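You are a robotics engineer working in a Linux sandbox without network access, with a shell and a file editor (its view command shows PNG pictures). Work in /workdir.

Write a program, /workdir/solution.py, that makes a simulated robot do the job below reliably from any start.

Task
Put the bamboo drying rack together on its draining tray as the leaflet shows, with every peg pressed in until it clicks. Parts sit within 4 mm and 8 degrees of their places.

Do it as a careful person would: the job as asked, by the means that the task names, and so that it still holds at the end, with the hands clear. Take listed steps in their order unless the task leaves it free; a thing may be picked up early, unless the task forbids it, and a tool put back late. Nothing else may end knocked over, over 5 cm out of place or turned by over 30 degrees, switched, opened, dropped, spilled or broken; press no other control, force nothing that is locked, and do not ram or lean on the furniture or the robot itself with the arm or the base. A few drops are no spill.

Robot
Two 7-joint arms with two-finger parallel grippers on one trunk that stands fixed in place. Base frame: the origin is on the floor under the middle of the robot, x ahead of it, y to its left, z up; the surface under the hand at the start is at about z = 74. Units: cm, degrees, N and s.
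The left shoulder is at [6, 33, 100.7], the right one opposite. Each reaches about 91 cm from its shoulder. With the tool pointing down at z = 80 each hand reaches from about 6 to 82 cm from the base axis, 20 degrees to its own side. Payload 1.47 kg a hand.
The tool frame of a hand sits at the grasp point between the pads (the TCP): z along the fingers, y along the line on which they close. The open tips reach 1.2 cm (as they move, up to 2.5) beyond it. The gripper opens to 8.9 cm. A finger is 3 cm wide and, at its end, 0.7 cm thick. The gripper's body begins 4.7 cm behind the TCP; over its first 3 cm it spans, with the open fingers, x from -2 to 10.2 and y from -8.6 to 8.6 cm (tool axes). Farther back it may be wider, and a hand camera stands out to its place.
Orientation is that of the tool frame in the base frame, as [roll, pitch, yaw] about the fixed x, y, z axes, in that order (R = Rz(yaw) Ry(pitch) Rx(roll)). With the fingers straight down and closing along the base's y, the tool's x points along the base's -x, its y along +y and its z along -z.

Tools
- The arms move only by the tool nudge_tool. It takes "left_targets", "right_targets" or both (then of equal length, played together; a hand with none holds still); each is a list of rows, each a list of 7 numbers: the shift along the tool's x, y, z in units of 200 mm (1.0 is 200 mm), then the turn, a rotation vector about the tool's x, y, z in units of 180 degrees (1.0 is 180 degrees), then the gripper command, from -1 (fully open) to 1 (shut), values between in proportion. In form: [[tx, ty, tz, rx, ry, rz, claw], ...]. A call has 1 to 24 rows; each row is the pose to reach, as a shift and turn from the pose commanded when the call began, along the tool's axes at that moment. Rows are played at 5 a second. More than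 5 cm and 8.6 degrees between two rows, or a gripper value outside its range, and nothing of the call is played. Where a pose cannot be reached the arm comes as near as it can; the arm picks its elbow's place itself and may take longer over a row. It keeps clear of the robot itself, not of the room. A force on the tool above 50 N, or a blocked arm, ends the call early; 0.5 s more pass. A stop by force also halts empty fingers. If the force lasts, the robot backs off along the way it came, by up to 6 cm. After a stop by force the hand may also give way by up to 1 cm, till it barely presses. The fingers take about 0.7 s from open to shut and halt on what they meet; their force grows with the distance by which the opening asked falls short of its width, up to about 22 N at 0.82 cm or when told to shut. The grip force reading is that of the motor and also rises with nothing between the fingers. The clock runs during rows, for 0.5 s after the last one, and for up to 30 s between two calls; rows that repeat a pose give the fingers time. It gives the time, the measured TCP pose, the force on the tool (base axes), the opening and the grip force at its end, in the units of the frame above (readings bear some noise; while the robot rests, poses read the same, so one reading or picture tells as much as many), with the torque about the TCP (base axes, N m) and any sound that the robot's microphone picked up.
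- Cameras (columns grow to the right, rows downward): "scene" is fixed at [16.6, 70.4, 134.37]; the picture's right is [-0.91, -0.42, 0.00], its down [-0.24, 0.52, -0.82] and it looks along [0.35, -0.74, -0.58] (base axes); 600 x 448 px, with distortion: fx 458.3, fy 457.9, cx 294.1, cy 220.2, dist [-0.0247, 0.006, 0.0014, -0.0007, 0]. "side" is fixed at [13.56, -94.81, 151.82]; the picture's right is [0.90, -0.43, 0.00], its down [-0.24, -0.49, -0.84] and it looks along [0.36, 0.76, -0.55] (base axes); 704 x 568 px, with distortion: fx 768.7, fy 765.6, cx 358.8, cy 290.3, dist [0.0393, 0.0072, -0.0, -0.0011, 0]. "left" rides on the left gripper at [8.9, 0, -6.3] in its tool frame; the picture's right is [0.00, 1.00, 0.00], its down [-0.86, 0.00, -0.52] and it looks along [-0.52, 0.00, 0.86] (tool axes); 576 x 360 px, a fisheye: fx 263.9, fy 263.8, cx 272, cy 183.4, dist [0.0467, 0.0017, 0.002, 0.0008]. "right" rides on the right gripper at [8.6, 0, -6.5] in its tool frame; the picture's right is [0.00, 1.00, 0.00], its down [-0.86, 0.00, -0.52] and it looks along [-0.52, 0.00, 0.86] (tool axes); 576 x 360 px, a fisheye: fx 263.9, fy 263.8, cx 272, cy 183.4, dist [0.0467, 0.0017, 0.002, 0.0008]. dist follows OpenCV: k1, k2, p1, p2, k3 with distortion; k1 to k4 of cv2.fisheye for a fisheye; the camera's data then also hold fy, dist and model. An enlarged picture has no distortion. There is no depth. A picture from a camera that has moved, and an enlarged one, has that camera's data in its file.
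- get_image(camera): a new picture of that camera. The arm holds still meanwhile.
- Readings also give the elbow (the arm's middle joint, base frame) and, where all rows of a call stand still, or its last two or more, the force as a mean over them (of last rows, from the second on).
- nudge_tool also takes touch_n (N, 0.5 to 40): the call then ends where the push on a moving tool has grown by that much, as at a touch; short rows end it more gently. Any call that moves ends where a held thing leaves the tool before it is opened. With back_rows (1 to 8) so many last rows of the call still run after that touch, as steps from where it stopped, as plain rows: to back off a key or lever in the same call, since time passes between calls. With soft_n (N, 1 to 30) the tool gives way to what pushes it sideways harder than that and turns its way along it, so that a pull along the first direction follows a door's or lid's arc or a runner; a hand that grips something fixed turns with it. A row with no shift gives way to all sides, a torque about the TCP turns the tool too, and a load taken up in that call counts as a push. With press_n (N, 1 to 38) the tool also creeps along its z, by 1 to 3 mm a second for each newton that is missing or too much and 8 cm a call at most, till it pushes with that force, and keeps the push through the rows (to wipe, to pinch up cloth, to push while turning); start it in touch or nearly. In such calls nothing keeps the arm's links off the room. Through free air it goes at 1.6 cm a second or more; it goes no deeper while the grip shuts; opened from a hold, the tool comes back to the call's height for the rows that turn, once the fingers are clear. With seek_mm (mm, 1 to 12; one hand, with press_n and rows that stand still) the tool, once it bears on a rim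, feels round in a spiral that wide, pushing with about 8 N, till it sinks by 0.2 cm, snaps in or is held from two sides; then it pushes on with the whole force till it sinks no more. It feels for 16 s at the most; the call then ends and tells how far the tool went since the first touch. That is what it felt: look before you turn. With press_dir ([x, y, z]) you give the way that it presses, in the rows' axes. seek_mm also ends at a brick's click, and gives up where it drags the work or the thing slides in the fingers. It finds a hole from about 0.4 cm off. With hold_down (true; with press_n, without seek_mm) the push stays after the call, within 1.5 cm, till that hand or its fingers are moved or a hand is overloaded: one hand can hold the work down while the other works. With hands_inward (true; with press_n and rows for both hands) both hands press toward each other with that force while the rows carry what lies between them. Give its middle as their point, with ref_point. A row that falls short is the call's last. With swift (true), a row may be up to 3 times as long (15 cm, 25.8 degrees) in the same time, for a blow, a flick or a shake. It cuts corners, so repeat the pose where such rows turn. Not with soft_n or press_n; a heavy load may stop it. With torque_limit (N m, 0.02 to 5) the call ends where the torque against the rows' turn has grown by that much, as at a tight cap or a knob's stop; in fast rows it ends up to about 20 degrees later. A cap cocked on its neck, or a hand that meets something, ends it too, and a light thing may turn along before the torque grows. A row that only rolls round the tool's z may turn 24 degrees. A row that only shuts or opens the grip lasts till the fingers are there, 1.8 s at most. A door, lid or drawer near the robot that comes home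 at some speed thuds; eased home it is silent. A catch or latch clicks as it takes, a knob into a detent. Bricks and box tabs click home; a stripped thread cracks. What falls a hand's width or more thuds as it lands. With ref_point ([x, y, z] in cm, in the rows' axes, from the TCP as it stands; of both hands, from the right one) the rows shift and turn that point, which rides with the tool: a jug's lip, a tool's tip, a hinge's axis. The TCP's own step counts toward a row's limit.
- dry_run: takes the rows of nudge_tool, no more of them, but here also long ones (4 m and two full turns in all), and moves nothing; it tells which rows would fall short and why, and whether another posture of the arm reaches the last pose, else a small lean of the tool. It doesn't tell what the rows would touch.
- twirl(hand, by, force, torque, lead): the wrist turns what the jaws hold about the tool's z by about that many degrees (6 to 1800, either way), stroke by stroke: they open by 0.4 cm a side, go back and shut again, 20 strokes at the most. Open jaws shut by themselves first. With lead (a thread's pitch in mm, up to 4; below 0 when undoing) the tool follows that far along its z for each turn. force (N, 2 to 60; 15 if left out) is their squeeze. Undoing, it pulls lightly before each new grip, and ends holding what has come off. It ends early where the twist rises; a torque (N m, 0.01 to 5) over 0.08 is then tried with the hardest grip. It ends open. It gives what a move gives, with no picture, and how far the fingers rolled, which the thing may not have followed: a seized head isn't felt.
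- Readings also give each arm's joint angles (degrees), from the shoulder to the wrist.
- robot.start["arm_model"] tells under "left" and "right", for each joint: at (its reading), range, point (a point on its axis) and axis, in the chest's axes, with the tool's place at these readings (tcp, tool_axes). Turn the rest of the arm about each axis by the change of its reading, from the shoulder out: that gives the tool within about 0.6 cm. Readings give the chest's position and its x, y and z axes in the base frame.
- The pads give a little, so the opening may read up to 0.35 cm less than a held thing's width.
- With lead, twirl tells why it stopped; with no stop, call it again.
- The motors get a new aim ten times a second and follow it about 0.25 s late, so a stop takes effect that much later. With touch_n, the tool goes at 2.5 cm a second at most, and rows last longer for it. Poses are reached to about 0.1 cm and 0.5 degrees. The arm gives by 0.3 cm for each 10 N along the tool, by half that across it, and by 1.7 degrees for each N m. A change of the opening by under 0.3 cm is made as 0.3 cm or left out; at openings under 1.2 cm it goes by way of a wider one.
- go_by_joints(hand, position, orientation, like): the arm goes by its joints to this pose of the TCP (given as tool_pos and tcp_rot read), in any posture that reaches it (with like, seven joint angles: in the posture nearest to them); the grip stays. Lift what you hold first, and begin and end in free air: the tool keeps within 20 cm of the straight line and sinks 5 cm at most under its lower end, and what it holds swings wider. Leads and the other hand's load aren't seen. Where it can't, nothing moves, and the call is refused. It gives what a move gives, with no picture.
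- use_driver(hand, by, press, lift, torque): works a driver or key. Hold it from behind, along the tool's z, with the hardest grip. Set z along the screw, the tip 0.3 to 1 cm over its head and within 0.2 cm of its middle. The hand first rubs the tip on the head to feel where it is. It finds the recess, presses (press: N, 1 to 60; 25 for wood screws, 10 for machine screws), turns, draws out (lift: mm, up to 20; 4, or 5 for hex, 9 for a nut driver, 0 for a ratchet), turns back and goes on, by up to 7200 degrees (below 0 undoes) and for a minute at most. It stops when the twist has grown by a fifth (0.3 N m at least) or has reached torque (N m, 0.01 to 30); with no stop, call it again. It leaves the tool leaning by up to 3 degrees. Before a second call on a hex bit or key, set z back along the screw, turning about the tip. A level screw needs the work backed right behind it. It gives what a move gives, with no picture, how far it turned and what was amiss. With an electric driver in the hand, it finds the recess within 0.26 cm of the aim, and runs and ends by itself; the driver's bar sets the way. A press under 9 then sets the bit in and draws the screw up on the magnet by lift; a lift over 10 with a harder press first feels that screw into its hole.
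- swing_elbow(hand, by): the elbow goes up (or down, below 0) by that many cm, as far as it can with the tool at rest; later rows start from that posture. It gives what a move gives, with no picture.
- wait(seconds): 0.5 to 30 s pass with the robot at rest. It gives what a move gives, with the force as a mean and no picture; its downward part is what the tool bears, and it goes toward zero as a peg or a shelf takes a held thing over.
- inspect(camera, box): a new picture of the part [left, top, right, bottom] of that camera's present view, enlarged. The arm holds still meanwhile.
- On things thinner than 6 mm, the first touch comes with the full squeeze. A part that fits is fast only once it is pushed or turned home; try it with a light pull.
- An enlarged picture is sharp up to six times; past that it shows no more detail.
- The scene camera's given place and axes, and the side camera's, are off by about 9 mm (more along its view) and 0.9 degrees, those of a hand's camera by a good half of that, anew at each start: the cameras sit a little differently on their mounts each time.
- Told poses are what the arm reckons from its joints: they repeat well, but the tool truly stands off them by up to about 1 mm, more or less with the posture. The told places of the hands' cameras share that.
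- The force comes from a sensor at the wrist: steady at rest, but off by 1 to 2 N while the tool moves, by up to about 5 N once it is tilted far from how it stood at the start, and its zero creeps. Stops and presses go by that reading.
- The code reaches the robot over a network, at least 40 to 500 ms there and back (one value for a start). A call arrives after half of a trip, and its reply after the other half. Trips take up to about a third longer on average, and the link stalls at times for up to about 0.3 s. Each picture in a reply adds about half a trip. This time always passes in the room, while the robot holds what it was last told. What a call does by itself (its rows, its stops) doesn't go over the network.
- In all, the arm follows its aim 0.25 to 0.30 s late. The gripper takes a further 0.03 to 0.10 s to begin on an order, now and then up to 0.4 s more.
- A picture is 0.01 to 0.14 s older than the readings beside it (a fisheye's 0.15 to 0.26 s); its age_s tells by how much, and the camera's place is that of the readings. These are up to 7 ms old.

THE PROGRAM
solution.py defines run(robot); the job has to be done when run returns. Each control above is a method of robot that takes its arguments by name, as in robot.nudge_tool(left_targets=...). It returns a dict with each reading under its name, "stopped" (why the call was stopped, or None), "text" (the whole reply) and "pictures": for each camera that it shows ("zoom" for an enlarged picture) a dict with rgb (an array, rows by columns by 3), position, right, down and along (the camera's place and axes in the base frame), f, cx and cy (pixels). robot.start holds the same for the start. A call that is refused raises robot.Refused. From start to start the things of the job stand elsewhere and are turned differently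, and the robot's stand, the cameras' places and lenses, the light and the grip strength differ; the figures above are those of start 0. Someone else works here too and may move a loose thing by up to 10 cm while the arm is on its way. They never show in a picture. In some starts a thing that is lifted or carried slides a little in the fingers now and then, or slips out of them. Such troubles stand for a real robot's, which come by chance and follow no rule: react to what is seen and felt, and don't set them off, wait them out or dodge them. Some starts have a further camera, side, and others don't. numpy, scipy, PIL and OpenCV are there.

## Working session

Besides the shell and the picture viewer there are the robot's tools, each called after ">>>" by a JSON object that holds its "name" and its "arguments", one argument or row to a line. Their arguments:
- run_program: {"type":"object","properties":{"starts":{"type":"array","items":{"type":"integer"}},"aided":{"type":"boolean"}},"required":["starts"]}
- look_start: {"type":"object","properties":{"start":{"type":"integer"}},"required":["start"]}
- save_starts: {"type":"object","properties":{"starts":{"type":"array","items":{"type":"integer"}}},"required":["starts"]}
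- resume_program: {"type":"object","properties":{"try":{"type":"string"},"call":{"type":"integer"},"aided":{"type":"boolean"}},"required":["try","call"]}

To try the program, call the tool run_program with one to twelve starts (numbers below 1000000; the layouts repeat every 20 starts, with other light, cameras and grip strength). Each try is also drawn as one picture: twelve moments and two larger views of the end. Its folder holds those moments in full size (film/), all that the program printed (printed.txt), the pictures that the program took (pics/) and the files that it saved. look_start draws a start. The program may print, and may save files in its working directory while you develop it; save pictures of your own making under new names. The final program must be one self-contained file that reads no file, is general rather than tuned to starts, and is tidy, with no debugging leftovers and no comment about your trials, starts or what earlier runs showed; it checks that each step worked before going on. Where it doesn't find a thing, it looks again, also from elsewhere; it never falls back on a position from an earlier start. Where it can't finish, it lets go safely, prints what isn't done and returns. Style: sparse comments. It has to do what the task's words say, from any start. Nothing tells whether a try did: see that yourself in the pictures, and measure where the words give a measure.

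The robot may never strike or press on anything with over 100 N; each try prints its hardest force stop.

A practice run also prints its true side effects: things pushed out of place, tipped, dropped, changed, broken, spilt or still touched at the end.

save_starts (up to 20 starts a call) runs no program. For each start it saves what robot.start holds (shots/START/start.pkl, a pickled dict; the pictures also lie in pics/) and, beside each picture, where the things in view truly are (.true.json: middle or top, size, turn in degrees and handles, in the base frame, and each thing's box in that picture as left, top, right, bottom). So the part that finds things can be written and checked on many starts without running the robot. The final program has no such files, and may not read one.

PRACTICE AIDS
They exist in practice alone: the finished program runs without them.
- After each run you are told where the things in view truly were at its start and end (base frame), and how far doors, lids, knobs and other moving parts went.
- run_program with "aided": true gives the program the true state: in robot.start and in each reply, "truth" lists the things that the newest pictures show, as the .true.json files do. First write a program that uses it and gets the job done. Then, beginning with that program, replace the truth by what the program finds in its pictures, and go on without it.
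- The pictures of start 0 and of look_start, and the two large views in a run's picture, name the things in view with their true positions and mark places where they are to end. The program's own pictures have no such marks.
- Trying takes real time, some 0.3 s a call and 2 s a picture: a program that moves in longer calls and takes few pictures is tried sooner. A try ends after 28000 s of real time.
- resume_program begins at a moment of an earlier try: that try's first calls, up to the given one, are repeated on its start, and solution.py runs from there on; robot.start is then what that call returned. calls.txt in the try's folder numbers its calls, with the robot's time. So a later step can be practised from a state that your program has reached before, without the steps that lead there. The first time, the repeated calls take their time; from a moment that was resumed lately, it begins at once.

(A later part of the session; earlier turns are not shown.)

```bash
cd /workdir; cat dev/e_plan.py
```

```text
# ---------------------------------------------------------------- planning

def distance_to(points, pose, boxes):
    """The least distance, up to 3 cm, from the points to the boxes; below 0 if one is inside."""
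    local = apply(inv(pose), points)
    local = local[((local > boxes[:, 0].min(0) - 3) & (local < boxes[:, 1].max(0) + 3)).all(1)]
    least = 3.0
    for lo, hi in boxes:
        d = np.maximum(lo - local, local - hi)
        d = d[d.max(1) < least]
        if len(d):
            least = min(least, (np.linalg.norm(np.maximum(d, 0), axis=1) + np.minimum(d.max(1), 0)).min())
    return least


def lowest(pose, boxes):
    return (boxes * pose[2, :3]).min(1).sum(1).min() + pose[2, 3]


def skins(things, but=None):
    """Points on the things; those of the leaflet stand a little before it."""
    return np.vstack([apply(t.pose, t.shape.skin + 1.5 * UP * (t.shape is LEAFLET)) for t in things if t is not but])


def overlap(a, b):
    points, least = (a.shape.core, 0.3) if a.shape.round else (np.vstack([a.shape.core, a.shape.skin]), -0.2)
    return distance_to(apply(a.pose, points), b.pose, b.shape.boxes) < least


def clearance(points, tool, opening):
    boxes = hand_boxes(opening)
    return min(distance_to(points, tool, boxes), lowest(tool, boxes) - TABLE + 0.2)


def backed_off(tool, by):
    return tool @ frame((0, 0, -by))


def face_turn(shape, face):
    """A thing's faces are counted in quarter turns from its top; this frame has z out of that face."""
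    return frame(rotvec=(0, 90 * face, 0) if shape.round else (90 * face, 0, 0))


class Grasp:
    """The tool's pose in a thing's frame, with the face that the hand comes from."""

    def __init__(self, tool, face, width, cost=0.0):
        self.tool, self.face, self.width, self.cost = tool, face, width, cost


LEANS = (0, 10, 20, 28, 35, -10)  # above 0 the camera's side goes up
PEG_GRIP = 3.2  # how far the fingertips reach down a peg or the cup


@functools.cache
def grasps_of(shape, face):
    turn = face_turn(shape, face)
    _, hy, hz = np.abs(turn[:3, :3].T @ shape.size) / 2
    grasps = []
    for lean in LEANS:
        slant = np.sin(np.radians(lean))
        if shape.round and face != 1:
            spots = [((-1.2 * slant, 0, hz - PEG_GRIP), 0, 0)]
        else:
            z = max(0.3 - hz, -1.0) + 1.55 * abs(slant)
            if shape.round:
                along = [2.1 if shape is PEG else 0]
            elif face % 2:
                along = [4.4, -4.4, 6.5, -6.5]
            else:
                along = [k * x for x in (0, 1.5, 3, 5, 7, 9) for k in {1, -1 if x else 1} if x < 4 or shape is RAIL]
            spots = [((x, 0, z), heading, (x / 4) ** 2) for x in along for heading in (0, 180)]
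        for tips, heading, cost in spots:
            tool = turn @ flat(*tips, heading) @ frame(rotvec=(0, lean, 0)) @ DOWN_TOOL
            cost += (lean / 22) ** 2 + (lean < 0) * (lean / 12) ** 2
            grasps.append(Grasp(backed_off(tool, tip_reach(2 * hy)), face, 2 * hy, cost))
    return sorted(grasps, key=lambda grasp: grasp.cost)


def spins(pose, step=12):
    return [(pose @ flat(0, 0, 0, yaw), 0) for yaw in range(0, 360, step)]


def rolled(poses, axis, step, count):
    """The poses, also rolled a little about an axis, at a cost."""
    return [(pose @ frame(rotvec=np.multiply(axis, k * step)), cost + (3 * k / count) ** 2)
            for pose, cost in poses for k in range(-count, count + 1)]


def pick_poses(thing, face):
    """Poses that the hand may take the thing to have: the closing fingers square it."""
    if not thing.shape.round:
        return rolled([(thing.pose, 0)], (1, 0, 0), *((2, 2) if thing.shape is SHELF else (4, 3)))
    if face == 1:
        return rolled([(facing(thing.pose, thing.place + 1e3 * UP), 0)], UP, 6, 3)
    return spins(thing.pose)


def place_poses(shape, goal):
    """Poses that are as good as the goal, or nearly."""
    if shape.round:
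        return spins(goal)
    return rolled(spins(goal, shape.period), (1, 0, 0), 2.5 if shape is RAIL else 1.5, 2)


def strain(arm, tools):
    """How awkward these poses are for the arm; infinite where it can't take them."""
    spare, twist = np.array([arm.reach(tool) for tool in tools]).T
    spare, twist = spare.min(), np.abs(twist).max()
    if spare < 0.3 or twist > 164:
        return np.inf
    x, y, _ = tools[0][:3, 3]
    across = -arm.sign * y - 0.5 * (x - 35)
    excess = [(5 - spare) / 1.8, (1.2 - spare) * 5, (twist - 70) / 60, (twist - 152) / 3, across / 5]
    return np.sum(np.maximum(excess, 0) ** 2)


class Hold:
    """A hand on a thing that has this pose, and how far the fingers may open there."""

    def __init__(self, arm, grasp, pose, opening, cost):
        self.arm, self.grasp, self.pose, self.opening, self.cost = arm, grasp, pose, opening, cost

    @property
    def tool(self):
        return self.pose @ self.grasp.tool


def best_hold(arm, grasp, poses, points, limit=60, spreads=((1.5, 0), (0.8, 0.7))):
    """The cheapest hold, below the limit, on a thing at one of these poses; a narrow spread of the fingers costs more."""
    ranked = []
    for pose, cost in poses:
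        tool = pose @ grasp.tool
        ranked.append((cost + strain(arm, [tool, raised(tool, 6), backed_off(tool, 7)]), len(ranked), pose))
    best = None
    for cost, _, pose in sorted(ranked):
        if cost >= limit:
            break
        tool = pose @ grasp.tool
        for spread, penalty in spreads:
            opening = grasp.width + spread
            # A rolled hand stays higher, so that its lower finger clears the table.
            rise = max(0, TABLE + 0.25 - lowest(tool, finger_boxes(opening)))
            room = min(clearance(points, backed_off(raised(tool, rise), back), opening) for back in (0, 3))
            total = cost + penalty + 4 * rise + 8 * max(0, 0.45 - room)
            if room > 0.08 and rise < 0.6 and total < limit:
                best, limit = Hold(arm, grasp, raised(pose, rise), opening, total), total
            if room > 0.4:
                break
    return best


def plan_pick(arms, thing, goals, things, limit):
    """The best hold to take the thing by: one that serves at a goal too, or else one to hand it over from."""
    points, best = skins(things, thing), None
    for face in range(3 if thing.shape.round else 4):
        poses = pick_poses(thing, face)
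        tilt = min(angle_between((pose @ face_turn(thing.shape, face))[:3, 2], UP) for pose, cost in poses if not cost)
        if tilt > 60:
            continue
        for grasp, arm in itertools.product(grasps_of(thing.shape, face), arms):
            cost = grasp.cost + (tilt / 25) ** 2 + 5 * min(face, 4 - face) + thing.failures[arm]
            pick = best_hold(arm, grasp, poses, points, limit - cost) if cost < limit else None
            if pick is None:
                continue
            pick.cost += cost
            if face == 0:
                place = best_hold(arm, grasp, goals, points, limit - pick.cost)
                pick.cost += place.cost if place else np.inf
            if pick.cost < limit:
                best, limit = pick, pick.cost
    return best


def plan_poke(arms, spots, points):
    """The best way for a hand to have the tips of its shut fingers at one of these poses, if there is any."""
    holds = []
    for arm, lean in itertools.product(arms, LEANS[:4]):
        tool = backed_off(frame(rotvec=(0, lean, 0)) @ DOWN_TOOL, tip_reach(0))
        poses = [(spot, (lean / 12) ** 2) for spot, _ in spots]
        holds.append(best_hold(arm, Grasp(tool, 0, 0), poses, points, spreads=[(0, 0)]))
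    return min(filter(None, holds), key=lambda hold: hold.cost, default=None)


def plan_drag(arms, thing, by, things):
    """Where the shut fingers go to draw a lying part along: into the shelf's hole, or on top of any other."""
    spots = spins(frame(thing.place))
    if thing.shape is not SHELF:
        x, y, _ = thing.pose[:3, 2 if thing.shape.round else 0]
        height = thing.shape.size[np.abs(thing.pose[2, :3]).argmax()]
        top = flat(*(thing.place + UP * height / 2), np.degrees(np.arctan2(y, x)))
        spots = spins(top, 180) + spins(shifted(top, 0.25 * unit(by)), 180)
    return plan_poke(arms, spots, skins(things, thing))


def way_clear(thing, things):
    """The short shift over the table that gives the thing the most room and pushes no other, with the room won."""
    points = skins(things, thing)
    ways = [(0, None)]
    for heading in range(0, 360, 15):
        shifts = np.arange(0, 5.1, 0.5)[:, None] * flat(0, 0, 0, heading)[:3, 0]
        rooms = [distance_to(points, shifted(thing.pose, by), thing.shape.boxes) for by in shifts]
        ways += [(rooms[i] - rooms[0] - 0.1 * i, shifts[i]) for i in range(4, len(shifts)) if min(rooms[:i]) > rooms[0] - 0.1]
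    return best_of(ways)


def plan_handover(giver, taker, face, goals, things, spot):
    """Where the giver is to hold its load over the spot, and the other hand's hold on that face of it."""
    thing, best, limit = giver.load, None, 80
    points, hand = skins(things, thing), Hand(giver.width)
    for grasp in grasps_of(thing.shape, face):
        if grasp.cost >= limit:
            break
        place = face or best_hold(taker, grasp, goals, points)
        base = grasp.cost + (0 if face else place.cost if place else 30)
        opening = grasp.width + 2
        for offset, _ in spins(thing.offset, 90 if thing.shape.round else 360):
            giving = inv(offset)
            room = min(distance_to(apply(giving, hand.skin), backed_off(grasp.tool, back), hand_boxes(opening))
                       for back in (0, 3))
            for yaw in (0, 25, -25, 50, -50) if room > 0.1 else ():
                # The hands form a V, each leaning to its own side.
                a, b = giving[:3, 2], grasp.tool[:3, 2]
                turn = Rotation.align_vectors([-UP, (0, -giver.sign, 0)], unit([a + b, a - b]))[0]
                pose = flat(*spot, TABLE + 5, yaw) @ frame(rotvec=turn.as_rotvec(degrees=True))
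                cost = base + 3 * max(0, 1.2 - room) + (yaw / 40) ** 2 + sum(
                    strain(arm, [pose @ tool, backed_off(pose @ tool, 8)]) for arm, tool in ((giver, giving), (taker, grasp.tool)))
                if cost >= limit:
                    continue
                while min(distance_to(points, pose, thing.shape.boxes), clearance(points, pose @ giving, OPEN),
                          clearance(points, pose @ grasp.tool, OPEN)) < 1.5:
                    pose, cost = raised(pose, 1), cost + 0.1
                if cost < limit:
                    best, limit = (pose @ giving, Hold(taker, grasp, pose, opening, cost)), cost
    return best


# ---------------------------------------------------------------- the scene

KIT = {RAIL: 2, SLAT: 4, SHELF: 1, PEG: 8, CUP: 1}
PEG_FOOT = TABLE + 0.9  # where the pegs stand in their block
NONE = (0, 1)  # no span to try along an axis
SLACK = (0.01, 0.01, 0.15, 0.06, 0.06, 0.01)  # how far a camera may stand off its reckoned pose
NEAR = 32  # how far from the camera things are followed
NARROW, WIDE = (5, 3, 2, 1.5), (12, 8, 5, 3, 2, 1.5)  # how many pixels away edges are sought, round by round
GRIPPED = (0.08, 0.1, 0.01, 0.2, 0.3, 0.5)
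# How a part may have slid in the fingers: the spans to try and the freedom of the fit.
BAR_SLIDE = [(1.5, 0.15), NONE, (1.5, 0.1), NONE, (20, 2), NONE], (0.3, 0.1, 0.3, 0.2, 3, 0.5)
CUP_SLIDE = [NONE, NONE, (1.5, 0.1), NONE, NONE, NONE], (0.08, 0.08, 0.3, 0.2, 0.2, 0.2)


class Slot:
    """A place in the rack, in the tray's frame, with how deep the part goes in and the slots that it rests on."""

    def __init__(self, name, shape, pose, depth, bearers=()):
        self.name, self.shape, self.pose, self.depth, self.bearers = name, shape, pose, depth, bearers
        self.thing = None
        self.tries = 0


def leaflet_slots():
    """The slots in the order of the leaflet."""
    rails = [Slot(f"{name} rail", RAIL, flat(0, y, FLOOR + 1.6), 1.15) for name, y in (("far", RAIL_Y), ("near", -RAIL_Y))]
    slats = [Slot(f"slat {i + 1}", SLAT, flat(x, 0, FLOOR + 2.8, 90), 1.4, rails) for i, x in enumerate(NOTCH_X)]
    shelf = Slot("cup shelf", SHELF, flat(SHELF_X, 0, FLOOR + 2.6, 90), 1.4, rails)
    pegs = [Slot(f"{name} peg of {slat.name}", PEG, flat(x, y, FLOOR + 3.8 - TENON + PEG.size[2] / 2), TENON, [slat])
            for slat, x in zip(slats, NOTCH_X) for name, y in (("far", HOLE_X), ("near", -HOLE_X))]
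    cup = Slot("cup", CUP, flat(SHELF_X, 0, FLOOR + CUP.size[2] / 2), 3.4, [shelf])
    return rails + slats + [shelf] + pegs + [cup]


def levelled(pose, like):
    """The pose's place and heading on the table, with the height and tilt of the other pose."""
    out = frame(rotvec=UP * rotvec_of(pose @ inv(like))) @ like
    out[:3, 3] = *pose[:2, 3], like[2, 3]
    return out


def laid_flat(shape, pose):
    """The pose brought exactly to rest on the table, if it nearly is."""
    pose = facing(pose, pose[:3, 3] + 1e3 * UP) if shape.round else pose
    k = np.abs(pose[2, :3]).argmax()
    turn = swing(pose[:3, k] * np.sign(pose[2, k]), UP)
    z = TABLE + shape.size[k] / 2
    if np.linalg.norm(turn) > 5 or abs(pose[2, 3] - z) > 0.3:
        return pose
    out = frame(rotvec=turn) @ pose
    out[:3, 3] = *pose[:2, 3], z
    return out


def turnabouts(thing):
    """The other ways in which a part could lie and have much the same outline."""
    shape = thing.shape
    if shape.round:
        return [thing.pose @ face_turn(shape, 2)] * bool(abs(thing.pose[2, 2]) < 0.95)
    poses = [thing.pose @ flat(0, 0, 0, yaw) @ face_turn(shape, face)
             for yaw in range(0, shape.period, 180) for face in range(4)]
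    return [raised(pose, lowest(thing.pose, shape.boxes) - lowest(pose, shape.boxes)) for pose in poses[1:]]


def best_of(trials):
    return max(trials, key=lambda trial: trial[0], default=(0, None))


class Scene:
    """What is known about the things on the table."""

    def __init__(self):
        self.tray = None
        self.obstacles = {}
        self.parts = []
        self.homes = []  # shapes and poses of the parts as they were first found
        self.leads = {}  # by shape: where a part went missing
        self.slots = leaflet_slots()

    def note(self, *args):
        pass

    @property
    def things(self):
        return [self.tray, *self.obstacles.values(), *self.parts]

    @property
    def seated(self):
        return [slot.thing for slot in self.slots if slot.thing]

    @property
    def loose(self):
        return [thing for thing in self.parts if thing.offset is None and thing not in self.seated]

    def next_slot(self):
        """The first empty slot that has its bearers, with nothing built over it, and is not given up."""
        covered = [bearer for slot in self.slots if slot.thing for bearer in slot.bearers]
        ready = (slot for slot in self.slots if not slot.thing and slot not in covered and slot.tries < 7)
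        return next((slot for slot in ready if all(bearer.thing for bearer in slot.bearers)), None)

    def lacking(self, shape):
        return KIT[shape] - sum(thing.shape is shape for thing in self.parts)

    def lose(self, thing):
        self.note('lose', thing.shape.name, thing.place)
        self.parts.remove(thing)
        self.leads[thing.shape] = thing.place

    def trial(self, views, thing, pose, sigma, axes=np.eye(3), reaches=NARROW):
        """Fits the thing from this pose on: the pictures' support for it, and the pose."""
        trial, others = Thing(thing.shape, pose), [t for t in self.things if t is not thing]
        fit(views, [trial], others, sigma, axes, reaches)
        share, count = support(views, trial, others)
        return share * min(1, count / 25), trial.pose

    def slid(self, views, thing, spans, axes=np.eye(3), origin=None):
        trial = Thing(thing.shape, thing.pose)
        slide_in(views, trial, [t for t in self.things if t is not thing], spans, axes, origin)
        return trial.pose

    # -------- finding

    def right_way_up(self, views, thing, share):
        """Turns the thing about if the pictures bear that out better."""
        best, pose = best_of(self.trial(views, thing, pose, RESTING) for pose in turnabouts(thing))
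        self.note('turnabout', thing.shape.name, share, best)
        if best > share + 0.03:
            thing.pose = laid_flat(thing.shape, pose)

    def plausible(self, thing):
        """Whether the thing rests on something, before the leaflet, and takes no other part's room."""
        leaflet, boxes = self.obstacles[LEAFLET], thing.shape.boxes
        foot = lowest(thing.pose, boxes)
        rests = foot < PEG_FOOT + 0.3 or distance_to(skins(self.things, leaflet), thing.pose, boxes) < 0.8
        across, _, before = apply(inv(leaflet.pose), thing.place)
        hidden_away = foot < TABLE - 0.7 or (before < 0 and abs(across) < LEAFLET.size[0] / 2)
        return rests and not hidden_away and not any(overlap(thing, other) for other in self.parts)

    def adopt(self, views, shape, poses, sigma, least):
        """Adds the best of these poses that the pictures bear out, as long as such parts are lacking."""
        trials = [Thing(shape, pose) for pose in poses]
        while self.lacking(shape):
            shares = {}
            for trial in trials:
                share, pose = self.trial(views, trial, trial.pose, sigma)
                trial.pose = levelled(pose, trial.pose) if sigma is RESTING else laid_flat(shape, pose)
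                if share > least and self.plausible(trial):
                    shares[trial] = share
            if not shares:
                return
            best = max(shares, key=shares.get)
            self.right_way_up(views, best, shares[best])
            self.parts.append(best)
            trials.remove(best)
            self.note('found', shape.name, best.pose, shares[best])

    def find_upright(self, views, shape, area):
        poses = search_upright(views, shape, area, PEG_FOOT if shape is PEG else TABLE, 2 * self.lacking(shape) + 4,
                               self.things)
        self.adopt(views, shape, poses, RESTING, 0.6 if shape.round else 0.78)

    def find_fallen(self, views, shape, area):
        in_place = [self.goal(slot) for slot in self.slots if slot.shape is shape and not slot.thing]
        poses = search_fallen(views, shape, area, 10, self.things)
        if not shape.round:  # a bar's long edges are easily taken for each other
            spans = [(0.6, 0.3), (0.8, 0.2), (0.8, 0.2), (15, 5), NONE, NONE]
            fitted = [self.trial(views, Thing(shape, pose), pose, LOOSE) for pose in poses]
            poses += [self.slid(views, Thing(shape, pose), spans, pose[:3, :3]) for share, pose in fitted if share > 0.35]
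        self.adopt(views, shape, in_place + poses, LOOSE, 0.68)

    def find_tray(self, views, area):
        """Looks for the tray, with whatever sits in it; tells whether it was found."""
        for pose in search_upright(views, TRAY, area, TABLE, 3):
            tray = Thing(TRAY, flat(*pose[:3, 3], yaw_of(pose) % 180 - 180))
            rack = [tray] + [Thing(slot.shape, tray.pose @ slot.pose) for slot in self.slots if slot.thing]
            fit(views, rack, sigma=(1, 1, 1, 2, 2, 5), reaches=(8, 6, 4, 3, 2))
            share, count = support(views, tray, rack)
            self.note('tray', tray.pose, share, count)
            if share > 0.75 and count > 80:
                self.tray = Thing(TRAY, flat(*tray.place[:2], TABLE, yaw_of(tray.pose)))
                self.anchor()
                return True
        return False

    def find_leaflet(self, views):
        x, y, _ = self.tray.place
        leaflet = Thing(LEAFLET, flat(x + 21, y + 3, TABLE + 0.55, -90) @ frame(rotvec=(60, 0, 0)))
        slide_in(views, leaflet, [], [(9, 0.6), (18, 2), NONE, NONE, NONE, (16, 2)], margin=0.7)
        fit(views, [leaflet], reaches=(8, 6, 4, 3, 2))
        self.obstacles[LEAFLET] = leaflet

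    def locate_block(self):
        """The block lies under the pegs, in two rows of four."""
        spots = np.array([t.place[:2] for t in self.loose if t.shape is PEG and t.pose[2, 2] > 0.95])
        if len(spots) == KIT[PEG]:
            x, y = np.linalg.svd(spots - spots.mean(0))[2][0]
            self.obstacles[BLOCK] = Thing(BLOCK, flat(*spots.mean(0), TABLE, np.degrees(np.arctan2(y, x))))

    # -------- following

    def anchor(self):
        self.tray.pose = flat(*self.tray.place[:2], TABLE, yaw_of(self.tray.pose))
        for slot in self.slots:
            if slot.thing:
                slot.thing.pose = self.tray.pose @ slot.pose

    def track_rack(self, views):
        """Fits the tray and all that sits in it as one; tells whether it is still there."""
        self.anchor()
        rack, before = [self.tray, *self.seated], self.tray.pose
        if sum(support(views, thing, self.things)[1] for thing in rack) < 80:
            return TRAY not in self.leads
        errors = [(view.slack, SLACK, [view]) for view in views]
        for x, y in ((0, 0), (1, 1), (1, -1), (-1, 1), (-1, -1)):
            self.tray.pose = shifted(before, (0.3 * x, 0.3 * y, 0))
            self.anchor()
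            fit(views, rack, self.things, (0.2, 0.2, 0.01, 0.02, 0.02, 0.3), reaches=(8, 5, 3, 2, 1.5), errors=errors)
            shares, counts = np.array([support(views, thing, self.things) for thing in rack]).T
            self.note('observe', Thing(TRAY, before), self.tray, shares @ counts / max(counts.sum(), 1), int(counts.sum()), views[-1].slack[2, 3].round(2))
            found = shares @ counts > 0.57 * counts.sum()
            # A glance from the side tells that the rack is there, but not well where.
            if found and min(np.linalg.norm((view.tool - before)[:2, 3]) for view in views) < 15:
                return True
            for view in views:
                view.slack[:] = np.eye(4)
            if found:
                break
        self.tray.pose = before
        self.anchor()
        return found

    def track(self, views, thing):
        """Fits a loose part; gives the pictures' support for it, or None if they don't show enough of it."""
        if support(views, thing, self.things)[1] < 25:
            return None
        sigma = (0.3, 0.3, 0.03, 0.05, 0.05, 1.5)
        share, pose = self.trial(views, thing, thing.pose, sigma)
        if share < 0.75:
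            spans = [(1.2, 0.15), (1.2, 0.15), NONE, NONE, NONE, (4, 1)]
            other, second = self.trial(views, thing, self.slid(views, thing, spans), sigma)
            if other > share + 0.1:
                share, pose = other, second
        self.note('observe', thing, Thing(thing.shape, pose), share, support(views, thing, self.things)[1])
        if share < (0.35 if thing.shape.round else 0.55):
            self.lose(thing)
        else:
            thing.pose = levelled(pose, thing.pose)
        return share

    def track_load(self, view, arm):
        """Finds how the part lies in the fingers; gives the picture's support for that."""
        thing = arm.load
        reaches = NARROW if thing.shape.round else WIDE
        share, pose = self.trial([view], thing, thing.pose, GRIPPED, arm.pose[:3, :3], reaches)
        self.note('held', thing, Thing(thing.shape, pose), share, arm.pose[:3, :3])
        if share < 0.9 and thing.shape is not PEG:  # a peg is seen too nearly end on
            spans, sigma = CUP_SLIDE if thing.shape is CUP else BAR_SLIDE
            axes = thing.pose[:3, :3]
            starts = thing.pose, self.slid([view], thing, spans, axes, apply(arm.pose, UP))
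            other, second = best_of(self.trial([view], thing, start, sigma, axes, reaches) for start in starts)
            self.note('held', thing, Thing(thing.shape, second), other, axes, 'loose')
            if other > max(0.6, share + 0.15):
                share, pose = other, second
        thing.pose, thing.offset = pose, inv(arm.pose) @ pose
        return share

    def held_amiss(self, view, bar):
        """Whether the picture shows the bar elsewhere in the fingers than where they were aimed."""
        axes = bar.pose[:3, :3]
        share, pose = self.trial([view], bar, self.slid([view], bar, [(10, 0.2)] + [NONE] * 5, axes), GRIPPED, axes)
        self.note('amiss', bar.share, share, gap(pose, bar.pose)[0])
        return bar.share < 0.5 or (share > bar.share + 0.15 and gap(pose, bar.pose)[0] > 1.5)

    def goal(self, slot, view=None):
        """Where the slot's part is to go; a hole is taken from its bearer as this view shows it."""
        pose = self.tray.pose @ slot.pose
        if view and slot.shape.round:
            bearer = slot.bearers[0].thing
            share, seen = self.trial([view], bearer, bearer.pose, (0.1, 0.1, 0.01, 0.02, 0.02, 0.4))
            self.note('observe', bearer, Thing(bearer.shape, seen), share, 0)
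            if share > 0.6:
                pose = seen @ inv(bearer.pose) @ pose
        return flat(*pose[:2, 3], TABLE + slot.pose[2, 3], yaw_of(pose))

    def seat(self, slot, thing):
        slot.thing = thing
        self.anchor()

    def verify(self, views, slot, thing):
        """Puts the part down as seated in the slot if the pictures show that; else it stays loose."""
        place = thing.pose = self.tray.pose @ slot.pose
        axes, sigma = place[:3, :3], (0.2, 0.2, 0.3, 0.3, 1, 0.5)
        share, pose = self.trial(views, thing, place, sigma, axes)
        if share < 0.85:
            spans = [(0.6, 0.2), (0.6, 0.2), (1.4, 0.2), NONE, NONE if thing.shape.round else (7, 1), NONE]
            other, second = self.trial(views, thing, self.slid(views, thing, spans, axes), sigma, axes)
            if other > share + 0.08:
                share, pose = other, second
        bearings = np.array([(-1, 0, 0), (1, 0, 0)]) * 0.35 * thing.shape.size
        off = apply(pose, bearings) - apply(place, bearings)
        self.note('verify', slot.name, share, off.ravel())
        if share < (0.35 if thing.shape.round else 0.55):
            self.lose(thing)
        elif off[:, 2].max() > 0.25 or np.abs(off[:, :2]).max() > 0.4:
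            thing.pose = pose
        else:
            self.seat(slot, thing)
```

```bash
cd /workdir; sed -n 775,830p runs/025_start431/log.txt | cut -c1-210 | sed 's/ J\[.*\]//' ; grep -n "== near peg of slat 2" -A32 runs/025_start431/log.txt | head -40 | cut -c1-200| sed 's/ J\[.*\]//'
```

```text
   verify near peg of slat 4 0.87 [0.03, -0.04, 0.11, 0.03, -0.04, 0.12]
   verify cup 0.96 [0.1, 0.16, 0.14, 0.1, 0.16, 0.11]
== near peg of slat 2
 PRESS TOP
  #395 t889 r 17r  p[37.88, -41.91, 106.07] F[0.1, -0.3, -0.1] w8.87 g0 
  #396 t891 l 2r  p[38.01, 41.98, 106.0] F[-0.4, 0.4, 0.6] w0.0 g16 
  #397 t894 l 12r  p[67.24, 12.55, 91.52] F[-0.4, 0.5, 0.6] w0.0 g16 
  #398 t898 l 18r {'touch_n': 3.5} p[67.22, 12.44, 88.23] F[-0.4, 0.5, 1.2] w0.0 g16 stopped in row 16 (left hand): the force on the tool changed by as much as was a
  #399 t899 l 2r  p[67.21, 12.5, 88.21] F[-0.4, 0.2, 5.4] w0.0 g14 
  #400 t900 l 2r  p[67.32, 12.47, 88.19] F[-1.1, 0.4, 10.9] w0.0 g14 
  #401 t901 l 2r  p[67.2, 12.6, 88.18] F[-0.8, 0.2, 15.5] w0.0 g15 
  #402 t902 l 2r  p[67.26, 12.51, 88.15] F[-1.0, 0.7, 21.0] w0.0 g14 
  #403 t903 l 2r  p[67.34, 12.51, 88.15] F[-1.4, 0.3, 25.3] w0.0 g14 
  #404 t904 l 2r  p[67.24, 12.55, 88.13] F[-1.7, 0.5, 29.8] w0.0 g14 
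  #405 t905 l 2r  p[67.31, 12.48, 88.13] F[-1.6, 0.5, 35.4] w0.0 g14 
   pressed False 0.1 [-1.2, 0.0, 34.8] [0.15, -0.09]
  #406 t906 l 2r  p[67.29, 12.5, 88.23] F[-1.1, 0.5, 3.1] w0.0 g16 
  #407 t907 l 2r  p[67.27, 12.46, 90.67] F[-0.5, 0.4, 0.4] w0.0 g16 
  #408 t908 l 4r  p[67.13, 12.56, 93.65] F[-0.4, 0.5, 0.2] w8.87 g0 
   lose peg [67.18, 12.49, 81.77]
TROUBLE in press_top: the peg did not click
== near peg of slat 2
 SEEK peg [67.2, 12.5, 81.8]
  #409 t911 l 10r  p[65.75, 12.87, 92.09] F[-0.3, 0.4, 0.3] w8.87 g0 
  #410 look 91 miss [0.01, -0.04, -0.06]
   observe tray at [69.91, 6.41, 74.0] d[-0.2, 0.07, 0.0, -0.0, 0.01, 0.29] s0.87/1165 0.03 
  #411 t916 l 16r  p[67.26, 11.0, 92.18] F[-0.3, 0.5, 0.3] w8.87 g0 
  #412 look 92 miss [-0.01, 0.01, 0.01]
   observe tray at [69.95, 6.39, 74.01] d[0.04, -0.02, 0.01, 0.0, 0.01, 0.03] s0.83/2502 -0.01 
  #413 t923 l 15r  p[67.71, 12.38, 92.16] F[-0.4, 0.6, 0.2] w8.87 g0 
  #414 t926 l 14r  p[68.03, 13.71, 92.16] F[-0.5, 0.6, 0.3] w8.87 g0 
  #415 look 93 miss [-0.04, 0.01, -0.01]
   observe tray at [69.99, 6.43, 74.02] d[0.04, 0.04, 0.02, -0.0, 0.01, 0.03] s0.83/3709 -0.08 
  #416 t935 l 22r  p[66.02, 11.58, 92.14] F[-0.3, 0.6, 0.3] w8.87 g0 
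  #417 look 94 miss [0.02, 0.02, -0.03]
   observe tray at [69.99, 6.43, 74.02] d[-0.0, -0.0, 0.02, 0.0, 0.02, 0.01] s0.83/4984 -0.04 
   turnabout peg 0.85 0
   found peg [67.08, 12.56, 81.57, -1.22, -0.95, -104.32] 0.85
 PRESS TOP
  #418 t961 l 2r  p[66.02, 11.59, 92.14] F[-0.4, 0.5, 0.2] w0.0 g16 
  #419 t965 l 17r  p[67.08, 12.69, 91.22] F[-0.4, 0.5, 0.1] w0.0 g16 
  #420 t968 l 18r {'touch_n': 3.5} p[67.1, 12.61, 88.23] F[-0.8, 0.6, 1.0] w0.0 g16 stopped in row 15 (left hand): the force on the tool changed by as much as was as
  #421 t969 l 2r  p[67.13, 12.66, 88.21] F[-0.6, 0.3, 4.9] w0.0 g14 
  #422 t970 l 2r  p[67.07, 12.58, 88.19] F[-0.3, 0.6, 10.3] w0.0 g14 
  #423 t971 l 2r  p[67.14, 12.57, 88.18] F[-0.6, 0.6, 14.8] w0.0 g14 
  #424 t972 l 2r  p[67.13, 12.65, 88.16] F[-0.8, 0.6, 19.0] w0.0 g14 
  #425 t973 l 2r  p[67.1, 12.57, 88.13] F[-0.8, 0.9, 25.2] w0.0 g14 
  #426 t974 l 2r  p[67.12, 12.59, 88.12] F[-0.8, 0.8, 29.8] w0.0 g14 
  #427 t975 l 2r  p[67.16, 12.56, 88.11] F[-1.4, 0.8, 35.1] w0.0 g14 
   pressed False 0.12 [-1.0, 0.3, 35.0] [0.16, -0.08]
  #428 t976 l 2r  p[67.12, 12.64, 88.2] F[-1.0, 0.4, 2.5] w0.0 g14 
  #429 t977 l 2r  p[67.11, 12.64, 90.6] F[-0.4, 0.6, 0.2] w0.0 g16 
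  #430 t979 l 5r  p[67.03, 12.65, 93.62] F[-0.6, 0.6, 0.0] w8.87 g0 
   lose peg [67.08, 12.56, 81.57]
TROUBLE in press_top: the peg did not click
== near peg of slat 2
430:== near peg of slat 2
431-  #199 t415 l 15r  p[37.94, 41.89, 106.05] F[0.6, 0.3, 0.5] w8.87 g0 
432- plan right peg [62.3, -19.1, 79.2] face0 c1.2 tips[-0.4, 0.0, 1.1] (20.9 -44 ln19) o2.8
433-  #200 t418 r 16r  p[59.37, -17.77, 90.05] F[1.0, -0.5, -0.3] w8.87 g0 
434-  #201 look 47 miss [0.0, -0.0, 0.0]
435-   observe peg at [62.54, -19.34, 79.15] d[0.24, -0.21, 0.0, 0.0, 0.0, 0.0] s0.79/80 
436-   observe peg at [58.22, -20.06, 79.15] d[0.11, -0.23, -0.0, -0.0, 0.0, 0.0] s0.96/77 
437-   observe peg at [53.89, -20.74, 79.15] d[0.05, -0.21, -0.0, 0.0, 0.0, 0.0] s0.85/72 
438-   observe peg at [49.66, -21.41, 79.15] d[0.12, -0.18, -0.0, -0.0, 0.0, 0.0] s0.87/52 
439-   observe peg at [48.69, -16.97, 79.15] d[-0.12, -0.13, 0.0, 0.0, -0.0, 0.0] s1.00/61 
440-   observe cup at [75.84, -16.39, 79.0] d[0.29, -0.19, 0.0, 0.0, 0.0, -0.0] s0.84/26 
441-   turnabout peg 0.79 0
442-  #202 t423 r 19r {'touch_n': 6} p[62.09, -19.24, 82.56] F[1.1, -0.6, -0.6] w2.75 g0 
443-  #203 t424 r 2r  p[62.09, -19.24, 82.56] F[0.9, -0.9, -0.4] w1.28 g20 
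444-  #204 look 48 miss [-0.05, -0.07, 0.04]
445-   held peg at [62.44, -19.59, 79.16] d[0.01, 0.26, 0.0, 0.07, -0.05, 0.03] s0.85 
446-  #205 t429 r 17r  p[66.31, 12.45, 87.83] F[0.1, 0.2, 0.6] w1.28 g20 
447-  #206 look 49 miss [-0.03, -0.02, -0.01]
448-   observe tray at [69.98, 6.28, 74.0] d[0.13, -0.2, 0.0, 0.0, -0.0, -0.55] s0.88/1026 0.01 
449-   held peg at [66.74, 12.6, 84.41] d[-0.05, -0.01, -0.0, 0.0, 0.08, 0.0] s0.59 
450-   observe slat at [70.08, 12.51, 77.2] d[0.05, 0.03, 0.0, -0.0, -0.0, 0.13] s0.90/0 
451-  #207 t431 r 2r  p[66.61, 12.28, 86.63] F[-0.1, 0.1, 0.1] w1.28 g20 
452-  #208 t433 r 11r {'touch_n': 3.5} p[66.65, 12.35, 85.83] F[0.1, 0.2, 0.4] w1.28 g20 stopped in row 7 (right hand): the force on the tool changed by as
453-   short 0.96 [0.0, 0.0] [-0.03, -0.01]
454-  #209 t434 r 3r  p[66.78, 12.55, 86.31] F[0.1, 0.0, 0.1] w1.28 g20 
455-  #210 t436 r 9r {'touch_n': 3.5} p[66.79, 12.47, 85.67] F[0.0, 0.1, 0.8] w1.28 g20 stopped in row 6 (right hand): the force on the tool changed by as 
456-   short 0.8 [0.18, -0.0] [0.16, -0.02]
457-  #211 t437 r 2r  p[66.81, 12.48, 85.61] F[-1.2, -1.0, 4.7] w1.28 g19 
458-  #212 t438 r 2r  p[66.77, 12.47, 85.44] F[-0.4, -0.6, 7.2] w1.28 g20 
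459-  #213 t439 r 2r  p[66.82, 12.52, 85.36] F[-0.9, -0.8, 10.7] w1.28 g20 
460-  #214 t440 r 2r  p[66.76, 12.47, 84.89] F[0.5, -0.5, 10.4] w1.28 g20 heard: snap
461-   pressed True 0.78 [0.6, -0.6, 10.3] [-0.04, -0.03]
462-  #215 t441 r 2r  p[66.71, 12.43, 84.91] F[-0.1, 0.1, 0.9] w1.28 g20 
--
777:== near peg of slat 2
778- PRESS TOP
779-  #395 t889 r 17r  p[37.88, -41.91, 106.07] F[0.1, -0.3, -0.1] w8.87 g0 
780-  #396 t891 l 2r  p[38.01, 41.98, 106.0] F[-0.4, 0.4, 0.6] w0.0 g16 
781-  #397 t894 l 12r  p[67.24, 12.55, 91.52] F[-0.4, 0.5, 0.6] w0.0 g16 
782-  #398 t898 l 18r {'touch_n': 3.5} p[67.22, 12.44, 88.23] F[-0.4, 0.5, 1.2] w0.0 g16 stopped in row 16 (left hand): the force on the tool changed by as
```

```bash
cd /workdir; cat dev/d_arm.py; grep -E "FORCED|DRAG|TROUBLE" runs/025_start43[27]/log.txt | cut -c1-200
```

```text
# ---------------------------------------------------------------- moving

OPEN = 8.87


class Arm:
    def __init__(self, robot, side):
        self.robot, self.side = robot, side
        self.sign = 1 if side == "left" else -1
        start = robot.start
        model = start["arm_model"][side]
        points = np.array(model["point"])
        self.shoulder = points[1] @ np.array(start["chest axes"]) + start["chest position"]
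        self.span = np.linalg.norm(points[3] - points[1]) + np.linalg.norm(points[4] - points[3])
        wrist = (points[5] - model["tcp"]) @ np.array(model["tool_axes"]).T
        self.wrist_back, self.wrist_aside = -wrist[2], np.hypot(*wrist[:2])
        self.camera = Camera()
        self.load = None
        self.clicked = False
        self.read(start)
        self.aim, self.settled, self.opening = self.pose, 1, OPEN
        self.idle_force = self.force
        self.mount = inv(self.pose) @ camera_pose(start["pictures"][side])

    def read(self, reply):
        self.pose = frame(reply[self.side + "_tool_pos"])
        self.pose[:3, :3] = Rotation.from_euler("xyz", reply[self.side + "_tcp_rot"], degrees=True).as_matrix()
        self.joints = np.array(reply[self.side + "_joint angles"])
        self.width = reply[self.side + "_width"]
        self.force = np.array(reply[self.side + "_ft_force"])
        self.listen(reply)
        if self.load:
            self.load.pose = self.pose @ self.load.offset

    @property
    def push(self):
        return self.force - self.idle_force

    def listen(self, reply):
        self.clicked |= any(word in str(reply.get("heard")) for word in ("snap", "click"))

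    def reach(self, tool):
        """How much of the arm's stretch is left at this pose, and about how far its last joint is turned."""
        x, y, z = apply(inv(tool), self.shoulder)
        spare = self.span - np.hypot(np.hypot(x, y) - self.wrist_aside, z + self.wrist_back)
        return spare, np.degrees(np.arctan2(-y, -x))

    def path(self, start, goal, twist, stride):
        """Straight steps to the goal, rolling the way round that the wrist allows."""
        lean = swing(start[:3, 2], goal[:3, 2])
        leant = swung(start, goal[:3, 2], goal[:3, 3])
        roll = rotvec_of(inv(leant) @ goal)[2]
        wanted = twist + wrap(self.reach(leant)[1] - twist) - self.reach(goal)[1]
        roll += 360 * round((wanted - roll) / 360)
        shift = goal[:3, 3] - start[:3, 3]
        n = int(np.ceil(max(1, np.linalg.norm(shift) / stride, np.hypot(np.linalg.norm(lean), roll) / 8)))
        steps = []
        for t in np.arange(1, n + 1) / n:
            steps.append(frame(rotvec=lean * t) @ start @ frame(rotvec=(0, 0, roll * t)))
            steps[-1][:3, 3] = start[:3, 3] + shift * t
        return steps

    def route(self, goals, stride):
        twist = self.reach(self.aim)[1]
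        twist += 360 * round((self.sign * self.joints[6] - twist) / 360)
        steps = [self.aim]
        for goal in goals:
            steps += self.path(steps[-1], goal, twist, stride)
            twist = self.reach(goal)[1]
        return steps[1:]

    def play(self, steps, **options):
        """Plays the poses as rows; tells whether nothing stopped them."""
        for part in np.array_split(steps, np.ceil(len(steps) / 24)):
            changes = inv(self.aim) @ part
            rows = [[*d[:3, 3] / 20, *rotvec_of(d) / 180, 1 - 2 * self.opening / OPEN] for d in changes]
            try:
                reply = self.robot.nudge_tool(**{self.side + "_targets": np.array(rows).tolist()}, **options)
            except self.robot.Refused as refusal:
                raise Trouble(refusal) from refusal
            self.read(reply)
            self.aim = part[-1]
            if reply["stopped"] or "press_n" in options or "as far as the arm can" in reply["text"]:
                self.aim, self.settled = self.pose, 0
            if reply["stopped"]:
                return False
        return True

    def move(self, *goals, stride=4.0):
        """Goes through the goals in free air; tells whether it got there."""
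        if not self.play(self.route(goals, stride) + [goals[-1]]):
            return False
        # Rows count from the commanded pose, which after a stop is known only through the readings.
        miss = inv(self.aim) @ self.pose
        distance, angle = gap(self.pose, goals[-1])
        self.settled = self.settled + 1 if distance < 0.15 and angle < 0.6 else 1
        self.aim = self.aim @ frame(miss[:3, 3] / self.settled, rotvec_of(miss) / self.settled)
        return distance < 0.6 and angle < 2.5

    def feel(self, *goals, force, stride):
        """Goes slowly through the goals; tells whether a touch of that force ended the move."""
        return not self.play(self.route(goals, stride) + [goals[-1]], touch_n=force)

    def feel_round(self):
        """Feels round for a hole on whose rim the load stands."""
        self.play([self.aim] * 4, press_n=8, seek_mm=5, press_dir=(-self.aim[2, :3]).tolist())

    def wipe(self, by):
        """Shifts the hand slowly while it presses lightly down."""
        steps = [self.aim] * 4 + self.route([shifted(self.aim, by)], 0.3)
        self.play(steps, press_n=5, press_dir=(-self.aim[2, :3]).tolist())

    def grip(self, opening):
        self.opening = opening
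        self.play([self.aim] * 2)

    def look(self):
        reply = self.robot.get_image(camera=self.side)
        self.listen(reply)
        return View(reply["pictures"][self.side], self.camera, self.pose, self.width)

    def looking(self, eye, target, heading):
        """The tool pose that puts the camera at `eye`, looking at the target."""
        camera = flat(0, 0, 0, heading) @ DOWN_TOOL @ self.mount
        return swung(camera, np.subtract(target, eye), eye) @ inv(self.mount)

    def park(self):
        """Takes the hand out of the way and brings the elbow back up if it has wandered."""
        home = flat(38, 42 * self.sign, TABLE + 32, 90 * self.sign) @ DOWN_TOOL
        arrived = self.move(raised(self.aim, max(0, TABLE + 24 - self.aim[2, 3])), home)
        if abs(self.joints[2]) > 35 or not arrived:
            x, y, _ = home[:3, 3] - self.shoulder
            like = [-self.sign * np.degrees(np.arctan2(y, x)), -25, 0, 125, 0, 80, self.sign * self.reach(home)[1]]
            orientation = Rotation.from_matrix(home[:3, :3]).as_euler("xyz", degrees=True)
            with contextlib.suppress(self.robot.Refused):
                self.read(self.robot.go_by_joints(hand=self.side, position=home[:3, 3].tolist(),
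                                                  orientation=orientation.tolist(), like=np.array(like).tolist()))
                self.aim, self.settled = self.pose, 0
runs/025_start432/log.txt: DRAG by [-6.0, 0.3, 0.0] plan left shelf [80.3, 29.5, 74.8] face0 c2.8 tips[-0.0, 0.0, -0.0] (2.6 2 ln9) o0.0
runs/025_start432/log.txt: DRAGGED
runs/025_start432/log.txt:FORCED gap 1.62
runs/025_start432/log.txt:FORCED gap 1.42
runs/025_start432/log.txt:FORCED gap 1.09
runs/025_start432/log.txt: DRAG by [1.8, 1.8, 0.0] plan right peg [52.4, -14.3, 74.6] face0 c1.4 tips[0.0, 0.0, -0.0] (22.2 -48 ln0) o0.0
runs/025_start432/log.txt: DRAGGED
runs/025_start432/log.txt:TROUBLE in choose: no part for it can be gripped as it lies
runs/025_start437/log.txt:FORCED gap 3.62
runs/025_start437/log.txt:FORCED gap 3.29
runs/025_start437/log.txt:FORCED gap 2.66
```

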